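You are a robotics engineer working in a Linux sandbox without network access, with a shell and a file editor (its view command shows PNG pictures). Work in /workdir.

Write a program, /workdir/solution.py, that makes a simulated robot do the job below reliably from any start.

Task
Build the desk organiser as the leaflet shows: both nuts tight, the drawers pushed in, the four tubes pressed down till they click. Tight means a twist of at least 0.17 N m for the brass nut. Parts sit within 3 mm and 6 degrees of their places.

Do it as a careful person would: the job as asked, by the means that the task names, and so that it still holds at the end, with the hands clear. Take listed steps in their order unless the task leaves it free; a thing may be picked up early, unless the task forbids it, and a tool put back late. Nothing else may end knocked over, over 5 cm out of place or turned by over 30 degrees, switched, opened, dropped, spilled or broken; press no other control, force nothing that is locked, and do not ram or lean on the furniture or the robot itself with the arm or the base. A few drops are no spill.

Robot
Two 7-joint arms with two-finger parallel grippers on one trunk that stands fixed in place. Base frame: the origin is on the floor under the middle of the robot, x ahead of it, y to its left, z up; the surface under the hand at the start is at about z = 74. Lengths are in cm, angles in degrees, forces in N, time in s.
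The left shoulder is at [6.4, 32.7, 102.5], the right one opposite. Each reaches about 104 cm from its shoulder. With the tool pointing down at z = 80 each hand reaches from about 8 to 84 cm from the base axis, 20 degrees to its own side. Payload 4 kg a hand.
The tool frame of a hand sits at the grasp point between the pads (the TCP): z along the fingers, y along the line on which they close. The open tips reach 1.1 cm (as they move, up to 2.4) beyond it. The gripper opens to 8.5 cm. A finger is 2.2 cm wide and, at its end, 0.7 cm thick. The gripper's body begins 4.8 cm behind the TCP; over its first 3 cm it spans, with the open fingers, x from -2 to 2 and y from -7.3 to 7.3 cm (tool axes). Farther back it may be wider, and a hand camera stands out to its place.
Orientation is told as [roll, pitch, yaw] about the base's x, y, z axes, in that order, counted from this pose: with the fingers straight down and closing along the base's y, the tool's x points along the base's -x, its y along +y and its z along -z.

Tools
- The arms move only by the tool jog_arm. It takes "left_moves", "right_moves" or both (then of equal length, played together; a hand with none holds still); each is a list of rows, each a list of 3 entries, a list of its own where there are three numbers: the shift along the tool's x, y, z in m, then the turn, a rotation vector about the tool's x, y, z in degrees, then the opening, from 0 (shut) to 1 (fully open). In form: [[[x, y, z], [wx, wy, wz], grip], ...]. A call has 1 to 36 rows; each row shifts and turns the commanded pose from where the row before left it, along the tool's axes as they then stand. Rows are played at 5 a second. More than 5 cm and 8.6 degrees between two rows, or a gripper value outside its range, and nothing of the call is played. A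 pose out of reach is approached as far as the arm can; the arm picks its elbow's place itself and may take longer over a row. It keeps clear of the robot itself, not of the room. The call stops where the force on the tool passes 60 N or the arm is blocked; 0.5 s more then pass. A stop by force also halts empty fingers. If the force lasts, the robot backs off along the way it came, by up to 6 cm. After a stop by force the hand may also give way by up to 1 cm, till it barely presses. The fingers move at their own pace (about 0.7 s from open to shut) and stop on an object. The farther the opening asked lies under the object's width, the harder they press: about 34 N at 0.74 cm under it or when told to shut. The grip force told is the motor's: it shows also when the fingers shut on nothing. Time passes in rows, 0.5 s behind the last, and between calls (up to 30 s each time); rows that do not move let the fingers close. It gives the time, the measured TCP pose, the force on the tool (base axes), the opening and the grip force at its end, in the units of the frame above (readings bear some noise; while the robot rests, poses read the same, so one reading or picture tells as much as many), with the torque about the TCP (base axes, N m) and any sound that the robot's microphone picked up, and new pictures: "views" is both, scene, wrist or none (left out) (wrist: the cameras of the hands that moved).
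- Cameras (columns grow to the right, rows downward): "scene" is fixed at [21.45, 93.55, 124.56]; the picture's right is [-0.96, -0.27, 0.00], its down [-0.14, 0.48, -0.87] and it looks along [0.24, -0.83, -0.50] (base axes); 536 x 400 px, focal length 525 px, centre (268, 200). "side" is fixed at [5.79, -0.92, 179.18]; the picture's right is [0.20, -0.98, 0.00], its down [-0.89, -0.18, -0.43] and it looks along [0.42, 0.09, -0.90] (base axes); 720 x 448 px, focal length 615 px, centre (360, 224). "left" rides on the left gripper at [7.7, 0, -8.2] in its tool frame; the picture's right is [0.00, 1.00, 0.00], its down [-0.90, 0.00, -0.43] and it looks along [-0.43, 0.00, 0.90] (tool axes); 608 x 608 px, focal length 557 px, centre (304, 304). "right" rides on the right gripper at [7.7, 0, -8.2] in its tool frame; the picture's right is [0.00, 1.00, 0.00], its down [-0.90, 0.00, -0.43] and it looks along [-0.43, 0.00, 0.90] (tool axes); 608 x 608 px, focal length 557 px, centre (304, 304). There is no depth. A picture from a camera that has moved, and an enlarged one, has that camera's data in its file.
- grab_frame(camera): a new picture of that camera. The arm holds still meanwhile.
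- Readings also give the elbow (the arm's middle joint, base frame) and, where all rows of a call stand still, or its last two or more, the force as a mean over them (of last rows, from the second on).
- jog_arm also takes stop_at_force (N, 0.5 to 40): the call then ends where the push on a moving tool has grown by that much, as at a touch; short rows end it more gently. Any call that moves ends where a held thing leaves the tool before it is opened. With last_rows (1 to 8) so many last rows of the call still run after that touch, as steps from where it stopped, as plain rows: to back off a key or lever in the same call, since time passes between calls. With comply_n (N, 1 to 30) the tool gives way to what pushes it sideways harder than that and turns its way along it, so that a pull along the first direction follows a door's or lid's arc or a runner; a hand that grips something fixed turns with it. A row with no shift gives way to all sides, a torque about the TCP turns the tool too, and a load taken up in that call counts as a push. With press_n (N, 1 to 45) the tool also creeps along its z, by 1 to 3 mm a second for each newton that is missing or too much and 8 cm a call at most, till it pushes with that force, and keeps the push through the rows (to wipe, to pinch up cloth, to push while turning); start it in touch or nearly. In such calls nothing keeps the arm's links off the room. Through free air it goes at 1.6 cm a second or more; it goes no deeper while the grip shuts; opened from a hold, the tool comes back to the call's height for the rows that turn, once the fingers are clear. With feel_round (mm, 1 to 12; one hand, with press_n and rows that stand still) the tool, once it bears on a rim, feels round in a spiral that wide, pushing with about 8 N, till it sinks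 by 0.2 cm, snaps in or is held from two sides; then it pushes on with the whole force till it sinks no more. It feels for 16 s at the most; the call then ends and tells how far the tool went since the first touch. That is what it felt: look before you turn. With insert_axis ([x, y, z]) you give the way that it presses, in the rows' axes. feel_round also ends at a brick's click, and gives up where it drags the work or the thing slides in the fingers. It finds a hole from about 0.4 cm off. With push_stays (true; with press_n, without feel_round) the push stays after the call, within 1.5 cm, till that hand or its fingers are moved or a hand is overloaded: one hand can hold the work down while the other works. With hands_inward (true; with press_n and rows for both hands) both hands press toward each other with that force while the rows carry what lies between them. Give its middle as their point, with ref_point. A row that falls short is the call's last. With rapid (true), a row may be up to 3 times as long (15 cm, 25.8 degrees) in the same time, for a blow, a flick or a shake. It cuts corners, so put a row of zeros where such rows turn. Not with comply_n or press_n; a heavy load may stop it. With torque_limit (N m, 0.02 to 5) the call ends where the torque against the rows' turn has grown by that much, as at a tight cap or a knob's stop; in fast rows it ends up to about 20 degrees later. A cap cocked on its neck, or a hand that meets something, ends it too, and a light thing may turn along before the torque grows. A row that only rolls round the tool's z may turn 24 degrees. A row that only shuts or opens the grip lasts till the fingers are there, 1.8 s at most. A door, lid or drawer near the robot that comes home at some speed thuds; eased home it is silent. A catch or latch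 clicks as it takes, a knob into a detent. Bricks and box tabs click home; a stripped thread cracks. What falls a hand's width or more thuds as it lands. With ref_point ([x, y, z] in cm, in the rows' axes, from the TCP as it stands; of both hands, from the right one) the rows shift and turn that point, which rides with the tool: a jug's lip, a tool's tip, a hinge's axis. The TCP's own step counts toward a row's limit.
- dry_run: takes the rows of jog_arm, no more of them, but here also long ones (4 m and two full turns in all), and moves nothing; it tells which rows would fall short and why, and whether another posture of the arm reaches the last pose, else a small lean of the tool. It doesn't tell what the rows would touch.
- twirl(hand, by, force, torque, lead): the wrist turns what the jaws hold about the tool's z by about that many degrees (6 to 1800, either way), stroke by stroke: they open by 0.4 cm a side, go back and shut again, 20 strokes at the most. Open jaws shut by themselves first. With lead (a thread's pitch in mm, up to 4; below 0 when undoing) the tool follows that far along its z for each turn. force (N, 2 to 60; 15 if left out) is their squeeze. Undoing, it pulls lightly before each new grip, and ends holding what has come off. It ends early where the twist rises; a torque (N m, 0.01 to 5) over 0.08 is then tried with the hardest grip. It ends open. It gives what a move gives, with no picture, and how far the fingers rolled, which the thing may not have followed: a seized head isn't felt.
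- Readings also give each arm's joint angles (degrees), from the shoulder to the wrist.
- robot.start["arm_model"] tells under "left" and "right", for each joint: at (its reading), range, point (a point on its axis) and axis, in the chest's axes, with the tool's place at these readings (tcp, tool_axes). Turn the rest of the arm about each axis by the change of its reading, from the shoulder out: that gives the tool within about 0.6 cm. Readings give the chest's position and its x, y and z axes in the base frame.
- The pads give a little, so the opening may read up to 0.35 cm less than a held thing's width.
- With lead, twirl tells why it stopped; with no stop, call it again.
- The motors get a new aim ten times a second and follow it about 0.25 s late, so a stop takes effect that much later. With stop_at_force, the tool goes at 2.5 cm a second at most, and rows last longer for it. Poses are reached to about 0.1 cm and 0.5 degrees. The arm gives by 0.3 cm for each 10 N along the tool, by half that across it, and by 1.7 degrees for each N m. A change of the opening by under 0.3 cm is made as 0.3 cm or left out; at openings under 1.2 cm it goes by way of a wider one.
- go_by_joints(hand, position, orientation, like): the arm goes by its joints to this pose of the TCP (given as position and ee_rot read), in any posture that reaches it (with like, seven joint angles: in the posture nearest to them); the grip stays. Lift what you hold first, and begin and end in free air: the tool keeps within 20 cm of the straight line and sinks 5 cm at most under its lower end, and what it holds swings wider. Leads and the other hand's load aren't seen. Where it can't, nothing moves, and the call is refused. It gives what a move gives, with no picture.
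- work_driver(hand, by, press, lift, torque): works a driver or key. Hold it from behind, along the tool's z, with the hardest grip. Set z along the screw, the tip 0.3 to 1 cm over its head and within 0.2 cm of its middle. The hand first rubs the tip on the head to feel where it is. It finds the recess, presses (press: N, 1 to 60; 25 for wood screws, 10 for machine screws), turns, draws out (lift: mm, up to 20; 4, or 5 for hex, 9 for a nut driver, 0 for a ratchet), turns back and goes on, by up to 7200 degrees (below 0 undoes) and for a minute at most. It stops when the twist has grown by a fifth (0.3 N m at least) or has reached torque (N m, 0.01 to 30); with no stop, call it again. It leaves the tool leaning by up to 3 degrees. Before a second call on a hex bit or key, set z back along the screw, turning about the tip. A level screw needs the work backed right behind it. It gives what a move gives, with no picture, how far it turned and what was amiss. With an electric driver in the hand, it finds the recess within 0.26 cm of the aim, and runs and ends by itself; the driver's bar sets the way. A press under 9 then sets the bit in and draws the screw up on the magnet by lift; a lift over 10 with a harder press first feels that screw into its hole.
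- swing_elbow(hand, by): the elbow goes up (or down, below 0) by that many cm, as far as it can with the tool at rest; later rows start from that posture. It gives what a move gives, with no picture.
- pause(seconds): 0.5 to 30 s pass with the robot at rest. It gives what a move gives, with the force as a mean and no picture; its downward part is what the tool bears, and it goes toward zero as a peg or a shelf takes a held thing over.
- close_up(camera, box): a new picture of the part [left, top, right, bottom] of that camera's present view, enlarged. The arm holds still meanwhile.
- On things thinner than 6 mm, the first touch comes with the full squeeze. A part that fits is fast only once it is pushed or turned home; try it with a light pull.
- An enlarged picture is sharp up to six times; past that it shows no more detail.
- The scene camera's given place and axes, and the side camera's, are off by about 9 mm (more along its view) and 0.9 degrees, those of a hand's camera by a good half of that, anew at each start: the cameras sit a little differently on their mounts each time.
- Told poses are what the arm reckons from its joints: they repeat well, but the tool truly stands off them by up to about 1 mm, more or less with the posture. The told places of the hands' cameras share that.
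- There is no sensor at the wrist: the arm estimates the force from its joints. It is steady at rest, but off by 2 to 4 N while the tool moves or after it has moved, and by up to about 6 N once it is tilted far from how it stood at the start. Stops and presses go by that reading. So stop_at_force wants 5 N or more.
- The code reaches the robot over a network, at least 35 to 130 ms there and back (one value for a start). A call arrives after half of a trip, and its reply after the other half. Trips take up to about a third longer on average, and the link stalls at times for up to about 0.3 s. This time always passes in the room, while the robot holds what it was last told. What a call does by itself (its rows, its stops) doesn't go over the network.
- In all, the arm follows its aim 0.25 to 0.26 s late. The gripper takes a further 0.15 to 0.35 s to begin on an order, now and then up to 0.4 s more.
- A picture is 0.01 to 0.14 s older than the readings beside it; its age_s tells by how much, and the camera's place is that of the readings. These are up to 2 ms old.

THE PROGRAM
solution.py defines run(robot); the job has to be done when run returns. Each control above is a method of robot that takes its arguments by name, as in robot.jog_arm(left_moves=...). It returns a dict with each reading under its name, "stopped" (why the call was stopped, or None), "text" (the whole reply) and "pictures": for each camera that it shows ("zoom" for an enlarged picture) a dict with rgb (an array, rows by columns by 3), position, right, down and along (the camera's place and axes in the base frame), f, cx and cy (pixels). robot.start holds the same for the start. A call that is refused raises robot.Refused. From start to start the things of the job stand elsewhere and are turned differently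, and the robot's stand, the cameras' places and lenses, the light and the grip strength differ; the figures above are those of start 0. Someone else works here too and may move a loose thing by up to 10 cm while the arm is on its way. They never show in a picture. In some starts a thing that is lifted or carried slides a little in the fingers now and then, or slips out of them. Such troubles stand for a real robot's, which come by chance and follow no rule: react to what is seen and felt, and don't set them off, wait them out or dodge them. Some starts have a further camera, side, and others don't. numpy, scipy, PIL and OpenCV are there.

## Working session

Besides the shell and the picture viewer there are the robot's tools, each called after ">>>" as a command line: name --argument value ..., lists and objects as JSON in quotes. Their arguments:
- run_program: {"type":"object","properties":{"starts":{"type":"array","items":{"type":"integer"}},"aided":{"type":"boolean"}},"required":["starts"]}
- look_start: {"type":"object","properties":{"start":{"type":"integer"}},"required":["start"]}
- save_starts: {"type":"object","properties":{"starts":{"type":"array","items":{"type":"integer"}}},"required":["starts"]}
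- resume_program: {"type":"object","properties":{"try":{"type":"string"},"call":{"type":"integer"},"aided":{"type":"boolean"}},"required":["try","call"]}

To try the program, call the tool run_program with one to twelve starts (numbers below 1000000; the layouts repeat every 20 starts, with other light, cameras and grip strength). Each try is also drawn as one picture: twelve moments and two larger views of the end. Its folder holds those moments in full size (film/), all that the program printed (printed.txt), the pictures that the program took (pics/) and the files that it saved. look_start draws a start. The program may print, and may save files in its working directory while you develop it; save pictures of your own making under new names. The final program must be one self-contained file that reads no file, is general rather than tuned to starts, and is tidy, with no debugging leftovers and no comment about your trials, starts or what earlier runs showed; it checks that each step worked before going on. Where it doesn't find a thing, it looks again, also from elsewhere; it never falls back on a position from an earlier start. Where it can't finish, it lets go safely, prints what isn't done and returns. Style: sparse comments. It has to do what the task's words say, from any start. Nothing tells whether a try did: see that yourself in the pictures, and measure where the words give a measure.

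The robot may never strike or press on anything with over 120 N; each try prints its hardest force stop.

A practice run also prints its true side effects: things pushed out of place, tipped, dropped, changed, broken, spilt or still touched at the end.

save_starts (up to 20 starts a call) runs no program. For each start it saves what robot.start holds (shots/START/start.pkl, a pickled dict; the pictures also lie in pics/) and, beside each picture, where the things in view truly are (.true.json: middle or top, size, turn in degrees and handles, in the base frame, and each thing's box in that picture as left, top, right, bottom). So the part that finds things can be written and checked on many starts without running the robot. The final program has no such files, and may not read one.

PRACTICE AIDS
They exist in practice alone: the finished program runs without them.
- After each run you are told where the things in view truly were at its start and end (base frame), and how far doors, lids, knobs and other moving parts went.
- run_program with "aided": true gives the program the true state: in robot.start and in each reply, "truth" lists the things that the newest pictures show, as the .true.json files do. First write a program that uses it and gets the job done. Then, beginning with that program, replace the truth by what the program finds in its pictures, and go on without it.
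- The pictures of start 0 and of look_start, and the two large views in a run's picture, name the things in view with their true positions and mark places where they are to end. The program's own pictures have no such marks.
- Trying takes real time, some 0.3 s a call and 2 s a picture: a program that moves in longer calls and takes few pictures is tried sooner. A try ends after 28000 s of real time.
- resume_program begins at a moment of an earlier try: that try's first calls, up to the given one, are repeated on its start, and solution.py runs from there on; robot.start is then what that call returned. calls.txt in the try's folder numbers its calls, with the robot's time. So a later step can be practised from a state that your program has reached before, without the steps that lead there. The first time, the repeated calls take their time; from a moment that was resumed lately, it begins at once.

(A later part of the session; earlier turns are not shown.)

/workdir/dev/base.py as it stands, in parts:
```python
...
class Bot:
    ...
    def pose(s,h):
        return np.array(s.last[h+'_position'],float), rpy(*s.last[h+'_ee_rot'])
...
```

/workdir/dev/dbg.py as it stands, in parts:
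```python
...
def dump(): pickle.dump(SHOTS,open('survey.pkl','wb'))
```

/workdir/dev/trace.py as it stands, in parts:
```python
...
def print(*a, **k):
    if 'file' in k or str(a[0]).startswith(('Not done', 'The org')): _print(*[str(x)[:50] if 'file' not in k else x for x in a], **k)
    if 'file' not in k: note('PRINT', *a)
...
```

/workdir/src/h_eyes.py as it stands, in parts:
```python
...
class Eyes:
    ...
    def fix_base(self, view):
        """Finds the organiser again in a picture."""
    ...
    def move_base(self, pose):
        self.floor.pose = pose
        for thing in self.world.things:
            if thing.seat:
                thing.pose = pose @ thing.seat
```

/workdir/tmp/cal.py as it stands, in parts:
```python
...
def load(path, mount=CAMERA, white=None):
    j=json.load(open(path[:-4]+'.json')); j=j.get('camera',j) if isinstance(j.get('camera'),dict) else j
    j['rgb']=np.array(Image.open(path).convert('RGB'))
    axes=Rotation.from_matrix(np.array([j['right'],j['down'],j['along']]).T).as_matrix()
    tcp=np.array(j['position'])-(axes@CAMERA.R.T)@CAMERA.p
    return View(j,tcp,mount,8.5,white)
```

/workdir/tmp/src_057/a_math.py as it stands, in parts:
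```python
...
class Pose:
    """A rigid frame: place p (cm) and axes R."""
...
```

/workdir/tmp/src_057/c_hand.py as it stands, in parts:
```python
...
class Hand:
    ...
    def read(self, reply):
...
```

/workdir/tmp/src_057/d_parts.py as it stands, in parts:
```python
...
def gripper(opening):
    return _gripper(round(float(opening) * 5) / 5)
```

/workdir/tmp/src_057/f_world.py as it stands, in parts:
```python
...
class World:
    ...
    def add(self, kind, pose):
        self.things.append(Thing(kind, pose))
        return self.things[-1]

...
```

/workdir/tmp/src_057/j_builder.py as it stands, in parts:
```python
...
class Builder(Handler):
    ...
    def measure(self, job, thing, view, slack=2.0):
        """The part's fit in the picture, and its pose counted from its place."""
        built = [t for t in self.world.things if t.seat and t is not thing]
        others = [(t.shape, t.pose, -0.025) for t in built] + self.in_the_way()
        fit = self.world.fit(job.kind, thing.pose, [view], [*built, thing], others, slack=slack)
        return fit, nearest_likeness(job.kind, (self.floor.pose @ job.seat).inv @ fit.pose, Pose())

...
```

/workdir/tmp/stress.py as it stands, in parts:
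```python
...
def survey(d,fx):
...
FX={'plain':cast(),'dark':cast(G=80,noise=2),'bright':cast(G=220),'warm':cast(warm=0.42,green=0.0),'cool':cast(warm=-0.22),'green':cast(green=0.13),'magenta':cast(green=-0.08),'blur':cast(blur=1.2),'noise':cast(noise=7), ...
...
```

```bash
cd /workdir; cat src/e_vision.py; cat tmp/stress.py | head -70
```

```text
# Each paint is a stretch in (log red/green, log green/blue) with the table as white, and a width.
PAINTS = {
    "table": ((-0.01, -0.02), (0.04, 0.07), 0.04), "wood": ((0.10, 0.18), (0.26, 0.48), 0.03),
    "board": ((0.21, 0.18), (0.33, 0.38), 0.025), "tape": ((0.25, 0.58), (0.34, 0.9), 0.05),
    "brass": ((0.14, 0.7), (0.38, 1.25), 0.13), "yellow": ((0.22, 0.85), (0.26, 1.9), 0.08),
    "red": ((0.65, 0.2), (1.2, 0.15), 0.15), "pink": ((0.42, -0.05), (0.72, -0.2), 0.1),
    "blue": ((0.0, -0.26), (-0.6, -0.75), 0.13), "teal": ((-0.2, 0.12), (-1.0, 0.0), 0.1),
    "green": ((-0.2, 0.45), (-0.7, 1.0), 0.16),
}
TONES = np.float32([[0.35, 0.5, 0.15], [1.2, -1.2, 0], [0.35, 0.35, -0.7]])
DIRECTIONS = 8


def white_of(pictures):
    """The table's colour: that of the least warm among the pale pixels."""
    pixels = np.vstack([cv2.resize(np.float32(rgb), None, fx=0.25, fy=0.25, interpolation=cv2.INTER_AREA).reshape(-1, 3)
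                        for rgb in pictures]) + 1
    warmth, green = np.array([[1, 0, -1], [-0.5, 1, -0.5]]) @ np.log(pixels).T
    pale = ((abs(warmth - 0.1) < 0.55) & (abs(green) < 0.2) & (pixels.max(1) < 252)
            & (pixels[:, 1] > 0.5 * np.percentile(pixels[:, 1], 95)))
    if pale.sum() < 200:
        return vec(135, 132, 120)
    grey = pixels[pale & (abs(warmth - np.percentile(warmth[pale], 15)) < 0.15)]
    return np.median(grey[grey[:, 1] >= np.percentile(grey[:, 1], 60)], axis=0)


class View:
    """A picture from a hand camera, with the tool pose at which it was taken."""

    def __init__(self, picture, tcp, mount, opening, white=None):
        axes = Rotation.from_matrix(np.array([picture["right"], picture["down"], picture["along"]]).T).as_matrix()
        self.tool = Pose(tcp, axes @ CAMERA.R.T)
        self.camera = self.tool @ mount
        self.f, self.centre = picture["f"], vec(picture["cx"], picture["cy"]) - 0.5
        self.rgb, self.fingers = np.asarray(picture["rgb"]), gripper(opening)
        self.white = white_of([self.rgb]) if white is None else white
        self.size = vec(*self.rgb.shape[1::-1])
        self.smooth = cv2.GaussianBlur(np.float32(self.rgb), (0, 0), 0.8) + 12
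        self.paints, self.tracings = {}, {}

    def project(self, points):
        q = (points - self.camera.p) @ self.camera.R
        return q[..., :2] / np.maximum(q[..., 2:], 0.5) * self.f + self.centre

    def on_level(self, pixels, z):
        pixels = np.atleast_2d(pixels)
        rays = lifted((pixels - self.centre) / self.f, 1) @ self.camera.R.T
        return self.camera.p + rays * ((z - self.camera.p[2]) / np.minimum(rays[:, 2:], -0.05))

    def inside(self, pixels, border=3):
        return ((pixels > border) & (pixels < self.size - 1 - border)).all(-1)

    def scale(self, point):
        return self.f / max(norm(point - self.camera.p), 1.0)

    def blind(self):
        """The fingers and the picture's border."""
        mask = np.ones(self.rgb.shape[:2], np.uint8)
        mask[2:-2, 2:-2] = 0
        for prism in self.fingers.prisms[5:]:
            cv2.fillConvexPoly(mask, cv2.convexHull(np.int32(self.project(self.tool @ prism.corners))), 1)
        return cv2.dilate(mask, np.ones((5, 5), np.uint8)) > 0

    def chroma(self):
        logs = np.log(cv2.GaussianBlur(np.float32(self.rgb), (0, 0), 1.1) / np.float32(self.white) + 0.06)
        return logs[..., :2] - logs[..., 1:]

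    def paint(self, name):
        """How well each pixel matches the paint, from 0 to 1."""
        if name not in self.paints:
            a, b, width = map(np.float32, PAINTS[name])
            d = self.chroma - a
            d -= np.clip(d @ (b - a) / ((b - a) @ (b - a)), 0, 1)[..., None] * (b - a)
            match = 1 / (1 + ((d * d).sum(2) / (1.7 * width) ** 2) ** 3)
            if name == "brass":
                tinted = (self.chroma[..., 1] > 0.08) & (self.chroma[..., 0] < 0.1)
                glare = (self.smooth[..., 1] > min(1.55 * self.white[1], 255)) & (tinted | (self.smooth[..., 2] > 235))
                match = np.maximum(match, np.float32(0.8) * glare)
            self.paints[name] = np.where(self.blind, np.float32(0.5), match)
        return self.paints[name]

    def edge_gaps(self):
        """For each direction, the distance from each pixel to the next edge that runs across it."""
        tones = cv2.transform(np.log(self.smooth), TONES)
        dx, dy = (cv2.Sobel(tones, -1, *d, scale=0.125) for d in ((1, 0), (0, 1)))
        xx, yy, xy = (dx * dx).sum(2), (dy * dy).sum(2), (dx * dy).sum(2)
        way = 0.5 * np.arctan2(2 * xy, xx - yy)
        size = np.sqrt(np.hypot(2 * xy, xx - yy))
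        low = max(0.018, 2.5 * float(np.median(size)))
        edges = cv2.Canny(*(np.int16(1000 * size * f(way)) for f in (np.cos, np.sin)), 1000 * low, 1800 * low, L2gradient=True)
        edges = (edges > 0) & ~self.blind
        return np.array([cv2.distanceTransform(np.uint8(~(edges & (abs(wrap(way / np.pi * DIRECTIONS - k, DIRECTIONS)) < 0.95))),
                                               cv2.DIST_L2, 3).clip(0, 999) for k in range(DIRECTIONS)], np.float16)

    def cells(self, pixels):
        column, row = np.moveaxis(np.clip(pixels + 0.5, 0, self.size - 1).astype(int), -1, 0)
        return row, column

    def sample(self, image, points):
        """The image's values where the points show, and -1 for those out of sight."""
        pixels = self.project(points)
        return np.where(self.inside(pixels) & ~self.blind[self.cells(pixels)], np.float32(image[self.cells(pixels)]), -1)

    def unhidden(self, points, blockers):
        """Which points are in the picture and not behind the fingers or the (shape, pose, margin) blockers."""
        seen = self.inside(self.project(points))
        for shape, pose, margin in [(self.fingers, self.tool, 0.06), *blockers]:
            eye, local = pose.inv @ self.camera.p, pose.inv @ points
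            if not seen.any():
                break
            if np.linalg.norm(np.cross(unit(local[seen] - eye), shape.middle - eye), axis=1).min() > shape.radius + 0.3:
                continue
            for prism in shape.prisms:
                if prism.distance(eye[None])[0] > 1.5:
                    seen[seen] = ~prism.hides(eye, local[seen], margin)
        return seen

    def visible_edges(self, shape, pose, blockers):
        e = shape.edges
        e = e[facing(e, unit(pose.inv @ self.camera.p - e[:, :3]))]
        return e[self.unhidden(pose @ e[:, :3], [*itself(shape, pose), *blockers])]

    def tracing(self, shape, pose):
        """A mask of the pixels along the edges of a shape."""
        if pose not in self.tracings:
            e = self.visible_edges(shape, pose, [])
            ends = np.stack([self.project(pose @ (e[:, :3] + s * e[:, 3:6])) for s in (0.25, -0.25)], 1)
            width = max(round(0.3 * self.scale(pose @ shape.middle)), 3)
            self.tracings[pose] = cv2.polylines(np.zeros(self.blind.shape, np.uint8), np.int32(ends + 0.5), False, 1, width) > 0
        return self.tracings[pose]

    def colour_match(self, shape, pose, blockers):
        """The paint of each visible point of the shape's faces, and how well the picture matches it."""
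        s = shape.skin
        keep = ((unit(pose.inv @ self.camera.p - s[:, :3]) * s[:, 3:]).sum(1) > 0.25) & (shape.paints != "steel")
        keep[keep] = self.unhidden(pose @ s[keep, :3], [*itself(shape, pose), *blockers])
        return shape.paints[keep], self.match(shape.paints[keep], pose @ s[keep, :3])

    def match(self, paints, points):
        row, column = self.cells(self.project(points))
        match = np.zeros(row.shape)
        for name in np.unique(paints):
            match[..., paints == name] = self.paint(name)[row[..., paints == name], column[..., paints == name]]
        return match

    def across(self, edges, pose):
        """Pixels of the edge points and the picture's directions across them (for a hole's rim: inward)."""
        points = pose @ edges[:, :3]
        pixels = self.project(points)
        along = unit(self.project(points + 0.01 * edges[:, 3:6] @ pose.R.T) - pixels)
        normals = np.c_[-along[:, 1], along[:, 0]]
        flip = ((self.project(points + 0.01 * edges[:, 6:9] @ pose.R.T) - pixels) * normals).sum(1) < 0
        return pixels, np.where(flip[:, None], -normals, normals)

    def find_edges(self, edges, pose, reach):
        """Looks across each edge point for the picture's edge: its pixel, the direction across it, and a weight."""
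        pixels, normals = self.across(edges, pose)
        ticks = np.arange(-np.ceil(reach) - 2.5, np.ceil(reach) + 2.6, 0.5)
        along = np.c_[normals[:, 1], -normals[:, 0]]
        profile = 0
        for side in (-1.5, 0, 1.5):
            at = np.float32(pixels[:, None] + normals[:, None] * ticks[:, None] + side * along[:, None])
            profile += cv2.remap(self.smooth, at[..., 0], at[..., 1], cv2.INTER_CUBIC, borderMode=cv2.BORDER_REPLICATE) / 3
        rise, level, ticks = profile[:, 2:] - profile[:, :-2], profile[:, 1:-1], ticks[1:-1]
        slope = (rise / level) @ TONES.T
        strength = np.linalg.norm(slope, axis=2) * np.where((edges[:, 12:] == 2) & (slope[..., 0] > 0), 0.4, 1)
        here = strength[:, 3:-3]
        merit = np.where((here >= strength[:, 2:-4]) & (here > strength[:, 4:-2]) & (here > 0.012),
                         np.sqrt(np.minimum(here, 0.15)) * np.exp(-(ticks[3:-3] / reach) ** 2), 0)
        row, best = np.arange(len(edges)), merit.argmax(1) + 3
        weights = (merit.max(1) > 0) * strength[row, best] / 0.05
        # Relative contrast peaks on an edge's dark side; the plain contrast gives its true place.
        near = rise[row[:, None], best[:, None] + np.arange(-3, 4)] / level[row, best][:, None]
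        plain = ((near @ TONES.T) * slope[row, best][:, None]).sum(2)
        peak = plain[:, 1:-1].argmax(1) + 1
        a, b, c = (plain[row, peak + k] for k in (-1, 0, 1))
        shift = ticks[best + peak - 3] + np.clip(0.25 * (a - c) / np.minimum(a - 2 * b + c, -1e-9), -0.3, 0.3)
        return pixels + normals * shift[:, None], normals, weights


def itself(shape, pose):
    return [(member, pose @ place, -0.025) for member, place in shape.members]


def facing(edges, to_eye):
    a, b, kind = (to_eye * edges[:, 6:9]).sum(-1), (to_eye * edges[:, 9:12]).sum(-1), edges[:, 12]
    return (np.choose(kind.astype(int), (np.maximum(a, b) > 0, a * b < 0, b > 0.2, np.minimum(a, b) > 0))
            & (abs((to_eye * edges[:, 3:6]).sum(-1)) < 0.97))


def spread(shifts, turns, frame=np.eye(3)):
    """Information matrix of a pose with these standard deviations along the frame's axes (cm, degrees)."""
    both = np.kron(np.eye(2), frame)
    return both @ np.diag(1 / np.r_[shifts, turns] ** 2) @ both.T


class Fit:
    """Pulls a shape's edges onto those in the pictures; the prior is an information matrix about centre."""

    def __init__(self, shape, pose, views, prior, blockers=(), reach=0.4, centre=None):
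        self.shape, self.views, self.blockers = shape, views, blockers
        centre = centre or pose
        for k, share in enumerate((1, 1, 0.6, 0.4, 0.25, 0.15, 0.1, 0.1)):
            if k in (0, 2, 5):
                seen = [(view, view.visible_edges(shape, pose, blockers)) for view in views]
                seen = [(view, edges) for view, edges in seen if len(edges) > 3]
            found = []
            for view, edges in seen:
                pixels = max(2.0, share * reach * view.scale(pose @ shape.middle))
                found.append((view, edges[:, :3], pixels, *view.find_edges(edges, pose, pixels)))
            for _ in range(3):
                information, pull, support = prior.copy(), prior @ pose.offset(centre), [np.zeros(1)]
                for view, local, pixels, targets, normals, weights in found:
                    q = view.camera.inv @ (pose @ local)
                    miss = ((targets - view.project(pose @ local)) * normals).sum(1)
                    grad = view.f / q[:, 2:] * np.c_[normals, -(normals * q[:, :2]).sum(1) / q[:, 2]] @ view.camera.R.T @ pose.R
                    J = np.c_[grad, np.radians(np.cross(local, grad))]
                    w = np.minimum(weights, 1) / (1 + (miss / (0.3 * pixels)) ** 2) ** 2
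                    w /= max(1.0, 0.3 * pixels) ** 2 * max(1.0, len(miss) / 40)
                    information += J.T @ (J * w[:, None])
                    pull += J.T @ (w * miss)
                    support.append(np.minimum(weights * 2, 1) * (abs(miss) < max(1.2, 0.035 * view.scale(pose @ shape.middle))))
                pose = pose.nudged(np.linalg.solve(information, pull))
        self.hits = [(view, view.cells(targets), hit) for (view, _, _, targets, *_), hit in zip(found, support[1:])]
        support = np.concatenate(support)
        strengths = np.concatenate([np.zeros(1)] + [weights for *_, weights in found])
        self.contrast = float((support * np.sqrt(np.minimum(strengths / 5, 1))).mean())
        self.pose, self.information, self.support, self.count = pose, information, float(support.mean()), len(support)

    def discount(self):
        """Takes no support from edges that other things explain."""
        near = [(shape, pose) for shape, pose, _ in self.blockers
                if norm(pose @ shape.middle - self.pose.p) < shape.radius + self.shape.radius + 8]
        own = [hit[~np.any([0 * hit] + [view.tracing(*other)[cells] for other in near], axis=0)]
               for view, cells, hit in self.hits]
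        self.support = min(self.support, float(np.concatenate([np.zeros(1 + self.count // 40), *own]).mean()) + 0.03)
        return self

    def matches(self):
        return [np.concatenate(m) for m in zip(*(v.colour_match(self.shape, self.pose, self.blockers) for v in self.views))]

    @property
    def colour(self):
        paints, match = self.matches
        _, kind, counts = np.unique(paints, return_inverse=True, return_counts=True)
        weight = counts[kind] ** -0.5
        return float((match @ weight + 0.25) / (weight.sum() + 0.5))

    @property
    def marks(self):
        """How clearly the faces of a second colour show where they should, from -1 to 1."""
        paints, match = self.matches
        return float(np.tanh((2 * match[paints != self.shape.paints[0]] - 1).sum() / 10))

    @property
    def quality(self):
        return self.support * min(1.0, self.colour / 0.9) * self.count / (self.count + 4)


def some(rows, n):
    return np.random.default_rng(0).permutation(len(rows))[:n]


def in_batches(merit):
    """Lets a merit of many poses take little memory."""
    def batched(view, shape, rows, R, p, *more):
        size = 60000 // (len(rows) + 1)
        return np.concatenate([merit(view, shape, rows, R[i:i + size], p[i:i + size], *more)
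                               for i in range(0, max(len(p), 1), size)])

    return batched


@in_batches
def colour_merit(view, shape, rows, R, p):
    """For many poses (R, p) at once: how well the faces' colours match."""
    skin, paints = shape.skin[rows], shape.paints[rows]
    eye = np.einsum("nji,nj->ni", R, view.camera.p - p)
    weight = np.clip(unit(eye) @ skin[:, 3:].T, 0, 0.5) + 1e-4
    match = view.match(paints, skin[:, :3] @ R.transpose(0, 2, 1) + p[:, None])
    return (match * weight).sum(1) / weight.sum(1)


@in_batches
def edge_merit(view, shape, rows, R, p, slack):
    """For many poses at once: the share of the edges that have a picture's edge within the slack."""
    edges = shape.edges[rows]
    eye = np.einsum("nji,nj->ni", R, view.camera.p - p)
    n, m = np.nonzero(facing(edges, unit(eye[:, None] - edges[:, :3])))
    points = np.einsum("kij,kj->ki", R[n], edges[m, :3]) + p[n]
    pixels = view.project(points)
    along = view.project(points + 0.01 * np.einsum("kij,kj->ki", R[n], edges[m, 3:6])) - pixels
    way = np.round(np.arctan2(along[:, 0], -along[:, 1]) / np.pi * DIRECTIONS).astype(int) % DIRECTIONS
    row, column = view.cells(pixels)
    reach = np.maximum(slack * view.f / np.linalg.norm(eye, axis=1), 1.5)[n]
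    match = np.where(view.blind[row, column], 0.35, 1 / (1 + (view.edge_gaps[way, row, column] / reach) ** 2))
    return np.bincount(n, match, len(p)) / (np.bincount(n, minlength=len(p)) + 1)


def search(view, shape, rest, yaws, spots, step, most=4, loose=False):
    """The best-looking poses of a shape that rests as told, over the spots (its middle, on the support) and yaws."""
    rest = rest.shifted(-(rest @ shape.middle) * (1, 1, 0))
    spots = spots[view.inside(view.project(spots + rest @ shape.middle), 0)]
    skin = np.flatnonzero(((rest @ shape.skin[:, :3])[:, 2] > 0.05) & (shape.skin[:, 3:] @ rest.R[2] > -0.5)
                          & (shape.paints != "steel"))
    edges = np.flatnonzero((rest @ shape.edges[:, :3])[:, 2] > -0.05)
    skin, edges = skin[some(skin, 90)], edges[some(edges, 260)]
    present = np.max([view.paint(name) * ~view.blind for name in np.unique(shape.paints[skin])], axis=0)
    size = 2 * int(min(0.4 * shape.radius, 2.0) * view.scale(view.on_level(view.centre, 76)[0])) + 1
    spots = spots[cv2.blur(present, (size, size))[view.cells(view.project(spots + rest @ shape.middle))] > 0.12]
    if not len(spots):
        return []

    def poses(states):
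        R = Rotation.from_euler("xyz", states[:, 3:], degrees=True).as_matrix()
        return R @ rest.R, states[:, :3] + R @ rest.p

    def best(states, n, faces, rims=0, slack=0.0):
        merit = []
        for part in np.array_split(states, len(states) // 3000 + 1):
            R, p = poses(part)
            merit.append(np.minimum(colour_merit(view, shape, skin[:faces], R, p), 0.9)
                         * (edge_merit(view, shape, edges[:rims], R, p, slack) if rims else 1))
        merit = np.concatenate(merit)
        order = np.argsort(-merit)[:n]
        order = order[merit[order] > 0.55 * merit.max()]
        return states[order], merit[order]

    states = np.array([np.c_[spots, np.zeros((len(spots), 2)), np.full(len(spots), yaw)] for yaw in yaws]).reshape(-1, 6)
    states, _ = best(states, 30000, 20)
    states, _ = best(states, 2500, 20, 50, step)
    states, _ = best(states, 600, 60, 260, 0.7 * step)
    seeds = []
    for state in states:
        if len(seeds) < 3 * most and all(norm(state[:2] - s[:2]) > 2 * step or abs(wrap(state[5] - s[5])) > 30 for s in seeds):
            seeds.append(state)
    rng = np.random.default_rng(0)
    swing = np.degrees(1 / shape.radius)
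    scatter = step * vec(1, 1, loose, loose * swing, loose * swing, swing * (len(yaws) > 1))
    found = []
    for state in seeds:
        for share in (0.7, 0.5, 0.35, 0.2) * (1 + loose):
            (state,), (merit,) = best(np.vstack([state, state + share * scatter * rng.normal(size=(40, 6))]),
                                      1, 60, 260, share * step)
        R, p = poses(state[None])
        found.append((merit, Pose(p[0], R[0])))
    return sorted(found, key=lambda f: -f[0])[:2 * most]


def tumble(views, shape, pose):
    """The best-looking pose near this one, leaning any way, in all the pictures together."""
    rng, skin, edges = np.random.default_rng(0), some(shape.skin, 100), some(shape.edges, 220)
    R, middle = pose.R[None], (pose @ shape.middle)[None]
    for size in (1.0, 0.7, 0.5, 0.35, 0.25, 0.18, 0.12, 0.08, 0.05):
        parents = np.arange(600 if size > 0.6 else 300) % len(R)
        steps = size * rng.normal(size=(len(parents), 6)) * (np.arange(len(parents)) >= len(R))[:, None]
        R = Rotation.from_rotvec(steps[:, 3:] * min(2.0 / shape.radius, 0.6)).as_matrix() @ R[parents]
        middle = middle[parents] + 1.3 * steps[:, :3]
        p = middle - R @ shape.middle
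        merit = sum(np.minimum(colour_merit(v, shape, skin, R, p), 0.9) * edge_merit(v, shape, edges, R, p, size) for v in views)
        best = np.argsort(-merit)[:16]
        R, middle = R[best], middle[best]
    return Pose(middle[0] - R[0] @ shape.middle, R[0])


def best_of(view, shape, pose, R, p, steps, blockers, slack, most=4):
    """Those of the poses (R, p) near a pose whose edges match best, and whose steps from it differ by more than one."""
    rows = np.flatnonzero(view.unhidden(pose @ shape.edges[:, :3], [*itself(shape, pose), *blockers]))
    return peaks(edge_merit(view, shape, rows[some(rows, 200)], R, p, slack), R, p, steps, most)


def peaks(merit, R, p, steps, most):
    best = []
    for i in np.argsort(-merit)[:300]:
        if len(best) < most and all(norm(steps[i] - steps[k]) > 1 for k in best):
            best.append(i)
    return [Pose(p[i], R[i]) for i in best]


def between_pads(pose, point, tool, steps):
    """The poses (R, p) of a held shape after steps along the tool's x and z, and turns about the point."""
    R = Rotation.from_rotvec(np.outer(steps[:, 2], tool.R[:, 1]), degrees=True).as_matrix() @ pose.R
    return R, pose @ point + steps[:, :2] @ tool.R[:, ::2].T - R @ point


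def slides(view, shape, pose, point, tool, blockers, any_way=False):
    """The best-looking poses of a held shape that has slid down between the pads, or turned a little there."""
    ticks = np.arange(-2.1, 2.2, 0.15)
    steps = np.array([s for s in itertools.product(ticks, ticks, np.arange(-24, 25, 3))
                      if any_way or (s[1] > -0.1 and abs(s[0]) < min(0.2 + 0.6 * s[1], 1))])
    return best_of(view, shape, pose, *between_pads(pose, point, tool, steps), steps / (0.35, 0.35, 7), blockers, 0.1)


def swings(view, shape, pose, point, tool):
    """The best-looking poses of a held shape that has swung far round between the pads."""
    ticks = np.arange(-1.5, 1.6, 0.3)
    steps = np.array(list(itertools.product(ticks, ticks, np.arange(-120, 121, 5))))
    R, p = between_pads(pose, point, tool, steps)
    merit = (np.minimum(colour_merit(view, shape, some(shape.skin, 80), R, p), 0.9)
             * edge_merit(view, shape, some(shape.edges, 200), R, p, 0.2))
    return peaks(merit, R, p, steps / (0.7, 0.7, 12), 5)


def shoves(view, shape, pose, blockers):
    """The best-looking poses of a shape that has been pushed a little way over the table."""
    point = view.on_level(view.centre, pose.p[2] + 4)[0]
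    steps = np.array(list(itertools.product(np.arange(-1.4, 1.5, 0.2), np.arange(-1.4, 1.5, 0.2), np.arange(-7.5, 8, 1.5))))
    R = Rotation.from_rotvec(np.outer(steps[:, 2], Z), degrees=True).as_matrix()
    p = point + lifted(steps[:, :2], 0) + R @ (pose.p - point)
    return best_of(view, shape, pose, R @ pose.R, p, steps / (0.5, 0.5, 3.5), blockers, 0.12)
exec(open('tmp/cal.py').read())
import sys,time
cv2.setNumThreads(1)
def survey(d,fx):
    n=int(d.split('start')[1]); B=Builder(FakeRobot(n)); rng=np.random.default_rng(0)
    q={s:sorted(glob.glob(f'{d}/pics/*_{s}.png'))[1:] for s in ('left','right')}
    w={s:white_of([np.array(Image.open(f).convert('RGB')) for f in q[s][1:4]]) for s in q}
    used=[0]
    def look_at(hand,target,distance,yaw=0.,pitch=0.):
        want=hand.eased(view_pose(target,distance,yaw,pitch),target,69)
        best=None
        for f in q[hand.side][:14]:
            j=json.load(open(f[:-4]+'.json')); e=norm(np.array(j['position'])-(want@CAMERA).p)+20*norm(np.array(j['right'])-(want@CAMERA).R[:,0])
            if best is None or e<best[0]: best=(e,f,j)
        e,f,j=best
        if e>9: raise StopIteration(f'needs a further view {hand.side} {distance} {yaw}')
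        used[0]+=1
        j['rgb']=np.uint8(np.clip(fx(np.float32(Image.open(f).convert('RGB')),w[hand.side],rng),0,255))
        axes=Rotation.from_matrix(np.array([j['right'],j['down'],j['along']]).T).as_matrix()
        return View(j,np.array(j['position'])-(axes@CAMERA.R.T)@CAMERA.p,hand.mount,8.5,hand.white)
    B.look_at=look_at
    for h in B.hands: h.move=lambda *a,**k:None; h.set_opening=lambda *a:None
    msg=''
    try: B.survey()
    except (Trouble,StopIteration) as e: msg=str(e)
    return B,msg
def cast(G=None,warm=None,green=None,blur=0,noise=0):
    def fx(im,w,rng):
        g=G or w[1]; u=np.log(w[0]/w[2]) if warm is None else warm; v=np.log(w[1]/np.sqrt(w[0]*w[2])) if green is None else green
        t=g*np.exp([u/2-v,0,-u/2-v]); im=im*np.float32(t/w)
        if blur: im=cv2.GaussianBlur(im,(0,0),blur)
        return im+rng.normal(0,noise,im.shape) if noise else im
    return fx
FX={'plain':cast(),'dark':cast(G=80,noise=2),'bright':cast(G=220),'warm':cast(warm=0.42,green=0.0),'cool':cast(warm=-0.22),'green':cast(green=0.13),'magenta':cast(green=-0.08),'blur':cast(blur=1.2),'noise':cast(noise=7),'brightcool':cast(G=205,warm=-0.15),'brightwarm':cast(G=190,warm=0.33)}
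if __name__=='__main__':
  import os
  FX={k:FX[k] for k in os.environ.get('FX',' '.join(FX)).split()}
  for d in sys.argv[1:]:
    ref=None
    for name,fx in FX.items():
        t=time.time(); B,msg=survey(d,fx); ref=ref or B
        miss=[];worst=0
        for th in ref.world.things:
            c=[norm(o.middle-th.middle) for o in B.world.all(th.kind)]
            if not c or min(c)>0.5: miss.append((th.kind,round(min(c),1) if c else None))
            else: worst=max(worst,min(c))
        dm=[np.round(abs(a.mount.offset(b.mount)).reshape(2,3).max(1),2).tolist() for a,b in zip(ref.hands,B.hands)]
        print(d[-8:],name,len(B.world.things),f'worst {worst:.2f}',dm,miss if len(miss)<8 else 'many',msg,f'{time.time()-t:.0f}s',flush=True)
```

```bash
cd /workdir; cat src/i_handling.py | sed -n 1,215p; grep -n -i "reel\|cheek" src/d_parts.py src/g_grasps.py
```

```text
class Handler(Eyes):
    """Taking parts, passing them from hand to hand and setting them down."""

    def __init__(self, robot):
        super().__init__(robot)
        self.planner, self.dragged = Planner(self.world, self.hands), []

    def confirm(self, thing, pose, views):
        """Finds the thing near that pose in close pictures."""
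        world, kind, spot = self.world, thing.kind, (pose @ thing.shape.middle)[:2]
        fit = world.refit(kind, pose, views, [thing])
        if fit.support < 0.75 and len(views) > 1:
            newest = world.refit(kind, pose, views[-1:], [thing])
            fit = fit if 0.45 < newest.support < fit.support else newest
        best = world.right_way_round(kind, fit, [thing])
        for other in world.find(kind, views[-1:], spot - 3, spot + 3, [thing], loose=True) if best.support < 0.8 else ():
            if other.support > max(best.support + 0.12, 0.7) and other.count > 0.6 * best.count / len(best.views):
                best = other
        if best.support < 0.55 or best.colour < 0.4:
            self.look_again(thing)
            raise Trouble(f"the {kind} is not where it was")
        thing.pose = best.pose
        same = nearest_likeness(kind, best.pose, pose)
        if best is not fit and (same.gap(pose)[0] > 0.8 or same.gap(pose)[1] > 10):
            raise Trouble(f"the {kind} lies otherwise than it seemed")
        return same

    def pick(self, thing, stance, later):
        hand, grasp = stance.hand, stance.grasp
        hand.set_opening(grasp.opening)
        self.go(hand, stance.hover, later)
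        views = [hand.look()]
        pose = self.confirm(thing, stance.pose, views)
        hand.move((pose @ grasp.tool).along(-3.0))
        views.append(hand.look())
        pose = self.confirm(thing, pose, views)
        try:
            self.grip(hand, thing, grasp, pose)
        except Trouble:
            thing.sure = False
            hand.shunned.append(pose @ grasp.tool)
            raise
        self.world.things.remove(thing)
        hand.move(hand.aim.up(1.5), step=0.5)

    def grip(self, hand, thing, grasp, pose):
        tool = pose @ grasp.tool
        hand.move(tool.along(-2.6))
        hand.touch(tool, 8, 0.5)
        if hand.pose.gap(tool)[0] > 0.3:
            raise Trouble(f"the fingers met something on their way to the {thing.kind}")
        hand.set_opening(max(grasp.width - 2, 0))
        if abs(hand.width - grasp.width) > 0.3:
            hand.set_opening(grasp.opening)
            raise Trouble(f"the fingers missed the {thing.kind}")
        held = hand.pose.inv @ pose
        R = aligning(held.R @ grasp.tool.R[:, 1], Y) @ held.R
        hand.load, hand.grasp, hand.held = thing, grasp, Pose(held @ grasp.point * (1, 0, 1) - R @ grasp.point, R)

    def put_off(self, hand):
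        """Enters the held part among the things on the table."""
        thing, hand.load = hand.load, None
        thing.pose = hand.pose @ hand.held
        self.world.things.append(thing)
        return thing

    def let_go(self, hand):
        hand.set_opening(hand.grasp.opening)
        hand.move(hand.aim.along(-HOVER))

    def feel_hold(self, hand, view, doubt=0.0):
        """Finds how the part sits in the fingers; tells whether it has moved between the pads or shows poorly."""
        own = norm(view.tool.p - hand.pose.p) < 1
        tool = view.tool if own else hand.pose
        shape, pose, point = hand.load.shape, tool @ hand.held, hand.grasp.point
        blockers = [] if own else self.in_the_way(loads=False) + self.world.blockers()

        def fitted(start, down, swing):
            about = np.eye(6)
            about[:3, 3:] = -np.radians(np.cross(np.eye(3), point))
            turns = (0.7, swing, 0.5) if own or doubt else (0.3, swing, 0.15)
            prior = spread(vec(0.1, 0.06, down) + doubt, turns, (tool.inv @ start).R.T)
            if hand.load.kind in ROUND:
                prior[3:, 3:] += 10 * np.outer(ROUND[hand.load.kind], ROUND[hand.load.kind])
            return Fit(shape, start, [view], about.T @ prior @ about, blockers, 0.25 + doubt)

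        stayed = fitted(pose, 0.07, 1.5)
        fits = [fitted(p, 0.25, 4) for p in slides(view, shape, pose, point, tool, blockers, not own and stayed.support < 0.6)]
        fits = [f for f in fits if f.support > max(stayed.support + 0.06, 0.6) and f.colour > 0.35
                and (not own or (f.pose @ point - pose @ point) @ tool.R[:, 2] > -0.06)]
        fit = max(fits, key=lambda f: f.support, default=stayed)
        doubtful = fit is not stayed or fit.quality < 0.72
        if doubtful:
            fits = [fitted(p, 0.25, 4) for p in swings(view, shape, pose, point, tool)]
            fit = max((f for f in fits if f.quality > max(fit.quality + 0.1, 0.5)), key=lambda f: f.quality, default=fit)
        if fit.support < 0.5 or fit.colour < 0.25 or (hand.load.kind == "drawer" and fit.marks < -0.5):
            raise Trouble(f"the {hand.load.kind} is not made out in the fingers")
        hand.held = tool.inv @ fit.pose
        if hand.held.inv.gap(hand.grasp.tool)[1] > 9:
            hand.grasp = copy.copy(hand.grasp)
            hand.grasp.tool = hand.held.inv
            raise Trouble(f"the {hand.load.kind} has turned in the fingers")
        return doubtful

    def look_at_hold(self, hand, target):
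        """Lets the other hand's camera see the held part from the side, with the organiser as the mark."""
        square_on = hand.sign * (heading(hand.aim.R[:, 1]) - self.floor.pose.yaw)
        watcher = self.watch(hand, target, np.clip(wrap(square_on - 55, 180) + 55, 20, 75))
        view, base = self.side_view(watcher), self.floor.pose
        self.fix_base(view)
        shift = base @ self.floor.pose.inv
        if norm(shift @ target - target) < 0.4:
            view.tool, view.camera = shift @ view.tool, shift @ view.camera
            self.move_base(base)
            self.feel_hold(hand, view)
        else:
            self.feel_hold(hand, view, 0.1)

    def pass_on(self, give, take, later):
        giver, taker = give.hand, take.hand
        thing = giver.load
        self.go(giver, give.tool, [give.hover])
        self.feel_hold(giver, giver.look())
        taker.set_opening(take.grasp.opening)
        pose = giver.pose @ giver.held @ give.pose.inv @ take.pose
        self.go(taker, (pose @ take.grasp.tool).along(-HOVER - 4), later, alone=False)
        views = []
        for back in (HOVER + 4, HOVER - 1, 3.0):
            taker.move((pose @ take.grasp.tool).along(-back))
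            views.append(taker.look())
        fit = self.world.fit(thing.kind, pose, views, extra=self.in_the_way(loads=False), reach=0.3, slack=0.6)
        self.grip(taker, thing, take.grasp, fit.pose if fit.support > 0.65 else pose)
        giver.load = None
        giver.set_opening(give.grasp.opening)
        giver.move(giver.aim.along(-HOVER - 3))

    def set_down(self, hand, place):
        self.go(hand, place.tool.up(3), [place.tool, place.hover])
        with contextlib.suppress(Trouble):
            self.feel_hold(hand, hand.look())
        below = (place.pose @ hand.load.shape.corners)[:, 2].min()
        low = min((hand.aim @ hand.held @ hand.load.shape.corners)[:, 2].min() - below,
                  (hand.aim @ gripper(hand.width).corners)[:, 2].min() - self.world.table - 0.05)
        hand.touch(hand.aim.up(-low), 7, 0.3)
        self.put_off(hand)
        self.let_go(hand)

    def free_spots(self, thing, near):
        """Level places with room for the thing and the fingers, before the organiser or on a tray, nearest first."""
        world, radius = self.world, min(thing.shape.radius, 5.5)
        spots = np.vstack([grid((-6, -12), (4, 12), 2) + self.spare[:2]]
                          + [(t.pose @ lifted(grid((-12, -8), (12, 8), 2), 0))[:, :2] for t in world.all("board")])
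        rings = np.vstack([circle(r, n=16) for r in (0.3 * radius, 0.65 * radius, 0.9 * radius, radius + 1.5)])
        for spot in sorted(spots, key=lambda s: norm((s - near[:2]) * (2, 1))):
            levels = world.level(rings[:48] + spot, [thing])
            points = lifted(rings + spot, levels[0] + 0.6)
            if np.ptp(levels) < 0.1 and not any(clearance(t.shape.prisms, t.pose.inv @ points).min() < 0.5
                                                for t in world.things if t is not thing):
                yield vec(*spot, levels[0])

    def layings(self, thing):
        """For each way to rest, from upright on, free poses: before the organiser, or close by."""
        spots = list(itertools.islice(self.free_spots(thing, self.spare), 2))
        spots += [s for s in itertools.islice(self.free_spots(thing, thing.middle), 1) if norm((s - thing.middle)[:2]) < 5]
        for rest in sorted((r[0] for r in RESTS[thing.kind] if not r[3]), key=lambda r: r.tilt):
            rest = rest.shifted(-(rest @ thing.shape.middle) * (1, 1, 0))
            poses = [flat(*spot, yaw) @ rest for spot in spots
                     for yaw in (range(0, 360, 45) if rest.tilt or thing.kind != "nut" else (0,))]
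            yield [p for p in poses if self.world.room(thing.shape, p.up(0.5), [thing]) > 0.4]

    def put_away(self, hand):
        """Sets the held part down on a free place, or else where it came from."""
        thing, pose = hand.load, hand.aim @ hand.held
        low = min((pose @ thing.shape.corners)[:, 2].min(), (hand.aim @ gripper(0).corners)[:, 2].min() - 0.8)
        as_held = [pose.shifted(spot - vec(*(pose @ thing.shape.middle)[:2], low))
                   for spot in itertools.islice(self.free_spots(thing, self.spare), 0, 40, 4)]
        back = Stance(hand, hand.grasp, nearest_likeness(thing.kind, thing.pose, pose), 0)
        places = (place for goals in [*self.layings(thing), as_held]
                  for place in self.planner.stances(thing.kind, goals, hand, hand.grasp, [], 3) if place.reachable)
        thing.sure = False
        self.set_down(hand, next(places, back))

    def lift_out(self, thing, *_):
        """Takes a part out of a tight spot by any hold, and sets it down in the open."""
        for find in (self.planner.picks, self.planner.last_resorts):
            for pick in sorted(find(thing), key=lambda s: s.cost)[:16]:
                later = [pick.tool, pick.tool.up(HOVER)]
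                if pick.hand.can_go(pick.hover, later, 92):
                    self.pick(thing, pick, later)
                    self.put_away(pick.hand)
                    return True
        return False

    def clear_round(self, thing, *_):
        """Sets a loose part that hems this one in down elsewhere."""
        gaps = {t: room_between(thing.shape, thing.pose, t.shape, t.pose, 3) for t in self.world.loose() if t is not thing}
        thing.sure = False
        return any(self.lift_out(other) for other in sorted(gaps, key=gaps.get) if gaps[other] < 3)

    def shove(self, thing, shift, high=False):
        """Slides a thing over the table with the shut fingertips, or tips it; tells whether a hand could get at it."""
        for hand, tool, on_top in itertools.islice(self.planner.presses(thing, shift, high), 4):
            later = [tool, tool.shifted(shift), tool.shifted(shift).along(-HOVER)]
            if hand.can_go(tool.along(-HOVER), later, 92):
                hand.set_opening(0)
                self.go(hand, tool.along(-HOVER), later)
                hand.touch(tool.along(-1), 8, 0.5)
                if hand.pose.gap(tool)[0] > 1.5:
                    thing.sure = False
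                    raise Trouble(f"the fingers met something on their way to the {thing.kind}")
                hand.touch(tool.along(1.0 * on_top), 5)
                limits = {"press_n": 7, "stop_at_force": 18} if on_top else {"stop_at_force": 14 if thing.seat else 7}
                hand.play(between(hand.aim, hand.aim.shifted(shift), step=0.4), **limits)
src/d_parts.py:197:    "cheek": Shape([plate(mirrored([(2.2, 0), (2.0, 2.68)]))] + tab(0, 2.4, 0, -1)
src/d_parts.py:202:    "reel": Shape([Prism(circle(2.4, n=48), -0.95, 0.95, "tape", ALONG_Y), Prism(circle(1.44), -0.96, 0.96, "red", ALONG_Y),
src/g_grasps.py:36:    elif kind == "cheek":
src/g_grasps.py:58:    elif kind == "reel":
src/g_grasps.py:82:            "cheek": [((0, 0, 1.8), Z, 5.2), ((1.4, 0, 0.7), Y, 0.6)],
src/g_grasps.py:85:            "nut": [((0, 0, 0.7), Z, 1.4)], "reel": [((0, 0, 0), Y, 3.9)]}.get(kind, [])
src/g_grasps.py:96:        return spins + [half @ s for s in spins] if kind == "reel" else spins
src/g_grasps.py:100:    return [Pose(), half] if kind in ("cheek", "divider") else [Pose()]
src/g_grasps.py:114:    mine = pose.R @ (X if kind == "reel" else Y)
```

```bash
cd /workdir; sed -n 195,206p src/d_parts.py; sed -n 1,75p src/g_grasps.py; grep -n "def stances" -A32 src/g_grasps.py
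cat > tmp/r255.py <<'E'
exec(open('tmp/stress.py').read().split("if __name__")[0])
import os,copy
def built(d):
    B,msg=survey(d,FX['plain'])
    B.world.things=[t for t in B.world.things if t.kind in ('floor','board','leaflet')]
    for job in B.jobs:
        job.thing=B.world.add(job.kind,Pose()); job.thing.seat=job.seat
    B.move_base(B.floor.pose)
    B.in_the_way=lambda loads=True: []
    return B
def view_of(B,f,opening=8.5):
    h=B.left if 'left' in f else B.right
    v=load(f,h.mount,h.white); v.fingers=gripper(opening); return v
E
python3 - <<'E'
exec(open('tmp/r255.py').read())
d='runs/058_start255'
B=built(d); print(P(B.floor.pose))
pickle.dump(([(h.mount.p,h.mount.R,h.white) for h in B.hands],B.floor.pose.p,B.floor.pose.R,B.world.table),open('tmp/c255.pkl','wb'))
for n in ('625_left','632_right','635_right','638_right','679_right','683_right','686_right'):
    v=view_of(B,f'{d}/pics/{n}.png',8.5 if n[:3] not in ('625','679') else 7)
    B.fix_base(v); print(n,P(B.floor.pose))
    for job in B.jobs:
        if job.kind in ('cheek','reel'):
            fit,off=B.measure(job,job.thing,v)
            print('   ',job.name,fit.count,f'{fit.support:.2f} col {fit.colour:.2f}',P(off))
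E
```

```text
    "wall": Shape([box(-5, 5, -0.3, 0.3, 0, WALL_HEIGHT)]
                  + [p for x in (-2.8, 2.8) for p in tab(x, 2.0, 0, -1) + tab(x, 2.0, WALL_HEIGHT, 1)], spacing=0.2),
    "cheek": Shape([plate(mirrored([(2.2, 0), (2.0, 2.68)]))] + tab(0, 2.4, 0, -1)
                   + [plate(vec((2.0, 2.68), (1.7, 4.4), (0.9, 4.4), (0.45, 3.6), (0.45, 2.68)) * (s, 1)) for s in (1, -1)],
                   spacing=0.12, grain=0.45),
    "divider": Shape([plate(mirrored([(4.8, 0), (4.8, 5.5), (4.73, 6.02), (4.45, 6.6), (3.98, 7.08), (3.4, 7.4), (2.8, 7.5)]),
                            "teal")] + tab(0, 5.0, 0, -1), spacing=0.2),
    "reel": Shape([Prism(circle(2.4, n=48), -0.95, 0.95, "tape", ALONG_Y), Prism(circle(1.44), -0.96, 0.96, "red", ALONG_Y),
                   Prism(circle(0.4, n=16), -1.95, 1.95, "red", ALONG_Y)], spacing=0.2, grain=0.45),
    "nut": Shape([Prism(circle(1.24), 0.5, 1.31, "brass"), Prism(circle(1.16), 1.31, 1.4, "brass"),
                  Prism(circle(0.9), 0.38, 0.5, "brass", sharp=False), Prism(circle(0.63, n=24), 0, 0.38, "brass")],
                 [(circle(0.27), 1.4, 1), (circle(0.37), 0, -1)], spacing=0.15, grain=0.35),


class Grasp:
    """A way to hold a part: the tips end depth beyond the point, and the pads' middle lies aside of it."""

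    def __init__(self, point, closing, approach, depth, width, spare, cost=0.0, fine=True, aside=0.0):
        R = np.array([np.cross(closing, approach), closing, approach]).T
        self.point = np.array(point, float)
        self.tool = Pose(self.point + R @ vec(aside, 0, depth - tip_reach(width)), R)
        self.width, self.opening, self.cost, self.fine = width, min(width + spare, FULL_OPENING), cost, fine


def leaning(point, closing, approach, leans, depth, width, spare, cost=0.0, fine=True, aside=0.0):
    """Grasps that lean about the closing line, each with the camera on either side."""
    return [Grasp(point, way * closing, turn(closing, lean) @ approach, depth, width, spare, cost, fine, way * aside)
            for lean in leans for way in (1, -1)]


def by_edges(point, closing, width, aside=0.0):
    """Grasps on a plate that lies flat."""
    return [g for face in (Y, -Y) for depth, spare, cost in ((0.24, 1.4, 1), (0.05, 0.8, 5))
            for g in leaning(point, closing, face, (0, 20, -20), depth, width, spare, cost, False, aside)]


def by_tab(x, length):
    return [g for face in (1, -1) for depth, cost in ((0.24, 6), (0.08, 9)) for lean, aside in ((0, 0.9), (15, 0.95), (-15, 1.0))
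            for g in leaning((x, 0, -0.35), face * X, face * Y, (lean,), depth, length, 1.0, cost, False, -aside)]


@functools.lru_cache(maxsize=None)
def grasps(kind):
    few, many = (0, 15, -15, 30, -30), (0, 15, -15, 30, -30, 42, -42)
    if kind == "wall":
        found = (leaning((0, 0, 2.4), Y, -Z, many, 0.8, 0.6, 1.8) + leaning((3.2, 0, 2.4), Y, -Z, (20, 35, 50), 0.6, 0.6, 1.8, 2)
                 + by_edges((0, 0, 2.1), Z, 4.2) + by_edges((-2.8, 0, 2.1), Z, 5.8) + by_tab(2.8, 2.0))
    elif kind == "cheek":
        found = (leaning((0, 0, 2.2), Y, -Z, many, 0.7, 0.6, 1.0) + leaning((0, 0, 3.4), Y, -Z, few, 0.3, 0.6, 1.0, 3)
                 + leaning((1.0, 0, 3.0), Y, -Z, (20, 35, 50), 0.7, 0.6, 1.0, 1.5)
                 + leaning((1.3, 0, 3.6), Y, -Z, (8, 18, 30), 0.3, 0.6, 1.0, 6)
                 + leaning((0.8, 0, 0.3), Y, -Z, (130, 150), 0.4, 0.6, 1.0, 3, False)
                 + by_edges((0, 0, 1.3), X, 4.2) + by_tab(0, 2.4))
    elif kind == "divider":
        found = (leaning((0, 0, 5.4), Y, -Z, many, 0.7, 0.6, 1.8) + leaning((2.8, 0, 5.4), Y, -Z, (20, 35, 50), 0.6, 0.6, 1.8, 2)
                 + leaning((3.0, 0, 1.0), Y, -Z, (130, 150), 0.6, 0.6, 1.8, 3, False)
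                 + by_edges((-3.2, 0, 3.75), Z, 7.5, 0.5) + by_tab(0, 5.0))
    elif kind == "deck":
        found = leaning((0, 0, 5.6), Y, -Z, many, 0.7, 0.6, 2.4)
        found += [g for side in (1, -1) for g in leaning((-3.8 * side, 0, 0.45), Z, side * X, (0,), 0.7, 0.9, 1.4, 2, False)]
    elif kind == "drawer":
        found = [g for lean in (-45, -90) for g in leaning(KNOB + 0.5 * X, Y, X, (lean,), 0.35, 1.38, 1.6, 2, False, -0.55)]
        for side in (1, -1):
            found += (leaning((-2.4, 4.33 * side, 2.5), Y, -Z, (0, -15), 0.7, 0.4, 1.6)
                      + leaning((-4.29, 2.3 * side, 2.5), X, -Z, (0,), 0.7, 0.44, 1.6, 0.5)
                      + leaning((4.28, 0.5 * side, 3.0), X, -Z, (-45 * side,), 0.5, 0.4, 1.6, 1, False)
                      + leaning((0, 4.33 * side, 3.0), Y, -Z, (-45,), 0.5, 0.4, 1.6, 1, False)
                      + leaning((0, 4.33 * side, 1.96), Z, -side * Y, (0,), 0.8, 3.87, 1.6, 2, False)
                      + leaning((-4.29, 2.6 * side, 1.96), Z, X, (0,), 0.8, 3.87, 1.6, 2, False))
    elif kind == "reel":
        found = (leaning((0, 0, 0), X, -Z, (0, 12, -12), 0.7, 4.8, 1.4) + leaning((0, 0, 1.6), Y, -Z, (0,), 0.25, 1.9, 1.2, 2)
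                 + leaning((0, 0, 0), X, -Z, (30, 45, 60), 0.4, 4.8, 1.4, 1, False))
    elif kind == "nut":
        found = ([g for depth, cost in ((0.4, 3), (0.68, 0)) for lean in (0, 1.5, 3.5)
                  for g in leaning((0, 0, 0.9), Y, -Z, (lean,), depth, 2.45, 1.3, cost + 0.5 * lean)]
                 + leaning((0, 0, 0.9), Y, -Z, (15,), 0.3, 2.45, 1.3, 3, False)
                 + leaning((0, 0, 0.9), Y, -Z, (42, 50), 0.2, 2.45, 1.3, 0, False, 0.25)
                 + leaning((0, 0, 0.9), Y, -Z, (90,), 0.4, 2.45, 0.9, 2, False)
                 + leaning((0, 0, 0.9), Y, -Z, (120, 125), 0.15, 2.45, 1.3, 0, False, -0.76))
    else:
        length = TUBE_LENGTHS[kind]
        found = (leaning((0, 0, length - 1.8), Y, -Z, (0, 15, 28), 0.9, 2.95, 1.0)
                 + leaning((0, 0, 1.3), Y, -Z, (90, 105), 0.9, 2.95, 1.6, 0, False)
                 + leaning((0, 0, 1.3), Y, -Z, (90,), 0.35, 2.95, 0.8, 1, False)
                 + [g for z, cost in ((1.3, 1.5), (length / 2, 4), (length - 1.3, 4))
                    for g in leaning((0, 0, z), turn(Z, 7.5) @ Y, -Z, (90,), 0.28, 2.95, 0.7, cost, False)]
                 + leaning((0, 0, length / 2 - 0.4), Z, -X, (0,), 0.6, length + 0.8, 1.4, 4, False))
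140:    def stances(self, kind, poses, hand, grasp, skip, most=1):
141-        options = [p @ like for p in poses for like in likenesses(kind)]
142-        options = sorted(((hand.strain(p @ grasp.tool), i) for i, p in enumerate(options)), key=lambda o: o[0]), options
143-        found = []
144-        for strain, i in options[0]:
145-            if strain == np.inf or (len(found) >= most and strain + grasp.cost > found[most - 1].cost):
146-                break
147-            stance = Stance(hand, grasp, options[1][i], strain + grasp.cost)
148-            if hand.strain(stance.hover) == np.inf:
149-                continue
150-            room = self.room(stance, skip)
151-            if room > 0.1:
152-                stance.cost += 3 * max(0.55 - room, 0) / 0.45
153-                found = sorted(found + [stance], key=lambda s: s.cost)
154-        return found[:most]
155-
156-    def room(self, stance, skip):
157-        grasp, tool = stance.grasp, stance.tool
158-        room = self.world.room(gripper(grasp.opening), tool, skip)
159-        for shape, pose in ((gripper(grasp.width), tool), (gripper(grasp.opening), tool.along(-2)),
160-                            (gripper(grasp.opening), stance.hover), (gripper(grasp.opening), stance.hover.up(4))):
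161-            if room > 0.1:
162-                room = min(room, self.world.room(shape, pose, skip))
163-        return room
164-
165-    def picks(self, thing, pose=None):
166-        pose = squared_up(thing.kind, pose or thing.pose)
167-        return [s for hand in self.hands for grasp in grasps(thing.kind)
168-                for s in self.stances(thing.kind, [pose], hand, grasp, [thing], 3 if pose.tilt < 100 else 10)]
169-
170-    def last_resorts(self, thing):
171-        """Stances with the fingers at any lean about their closing line, bred for room; best first."""
172-        rng, kind = np.random.default_rng(0), thing.kind
[62.71  1.64 73.93] y2.6 t0.0
625_left [62.88  1.88 73.93] y2.3 t0.0
    inner cheek 43 0.43 col 0.17 [-0.09 -0.01 -0.04] y-1.0 t0.4
    outer cheek 206 0.75 col 0.48 [0.01 0.12 0.03] y-0.1 t0.4
    reel 119 0.64 col 0.64 [-0.11  0.21 -0.26] y0.0 t0.3
632_right [62.82  1.76 73.92] y2.2 t0.0
    inner cheek 215 0.47 col 0.43 [-0.05  0.05 -0.02] y-0.5 t1.3
    outer cheek 110 0.71 col 0.56 [0.04 0.06 0.02] y-0.2 t1.2
    reel 118 0.50 col 0.46 [-0.17 -0.09 -0.03] y0.0 t0.1
635_right [62.85  1.74 73.92] y2.2 t0.0
    inner cheek 236 0.59 col 0.67 [-0.19  0.12 -0.01] y1.7 t0.4
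    outer cheek 101 0.67 col 0.65 [ 0.03 -0.01 -0.02] y-0.3 t1.9
    reel 123 0.45 col 0.58 [-0.07  0.03 -0.01] y-0.0 t0.1
638_right [62.85  1.77 73.92] y2.3 t0.0
    inner cheek 116 0.65 col 0.43 [-0.11 -0.04 -0.  ] y1.4 t0.5
    outer cheek 241 0.54 col 0.79 [ 0.02 -0.07 -0.01] y1.1 t0.2
    reel 123 0.56 col 0.63 [-0.26  0.09 -0.09] y-0.0 t0.2
679_right [62.82  1.77 73.92] y2.3 t0.0
    inner cheek 116 0.45 col 0.11 [-0.01  0.18  0.01] y0.4 t0.3
    outer cheek 78 0.80 col 0.89 [-0.02 -0.07 -0.2 ] y-0.8 t0.5
    reel 128 0.60 col 0.71 [ 0.08  0.02 -0.02] y0.0 t0.2
683_right [62.83  1.77 73.92] y2.2 t0.0
    inner cheek 221 0.50 col 0.34 [ 0.04 -0.07  0.02] y0.0 t0.5
    outer cheek 138 0.50 col 0.78 [-0.09 -0.09 -0.  ] y0.1 t1.4
    reel 115 0.56 col 0.58 [-0.01 -0.07 -0.08] y0.0 t1.0
686_right [62.85  1.78 73.92] y2.2 t0.0
    inner cheek 239 0.57 col 0.50 [-0.02  0.09  0.  ] y2.0 t0.3
    outer cheek 110 0.67 col 0.80 [ 0.05 -0.07 -0.02] y-0.3 t1.0
    reel 123 0.61 col 0.62 [-0.04 -0.03 -0.09] y-0.0 t0.4
```

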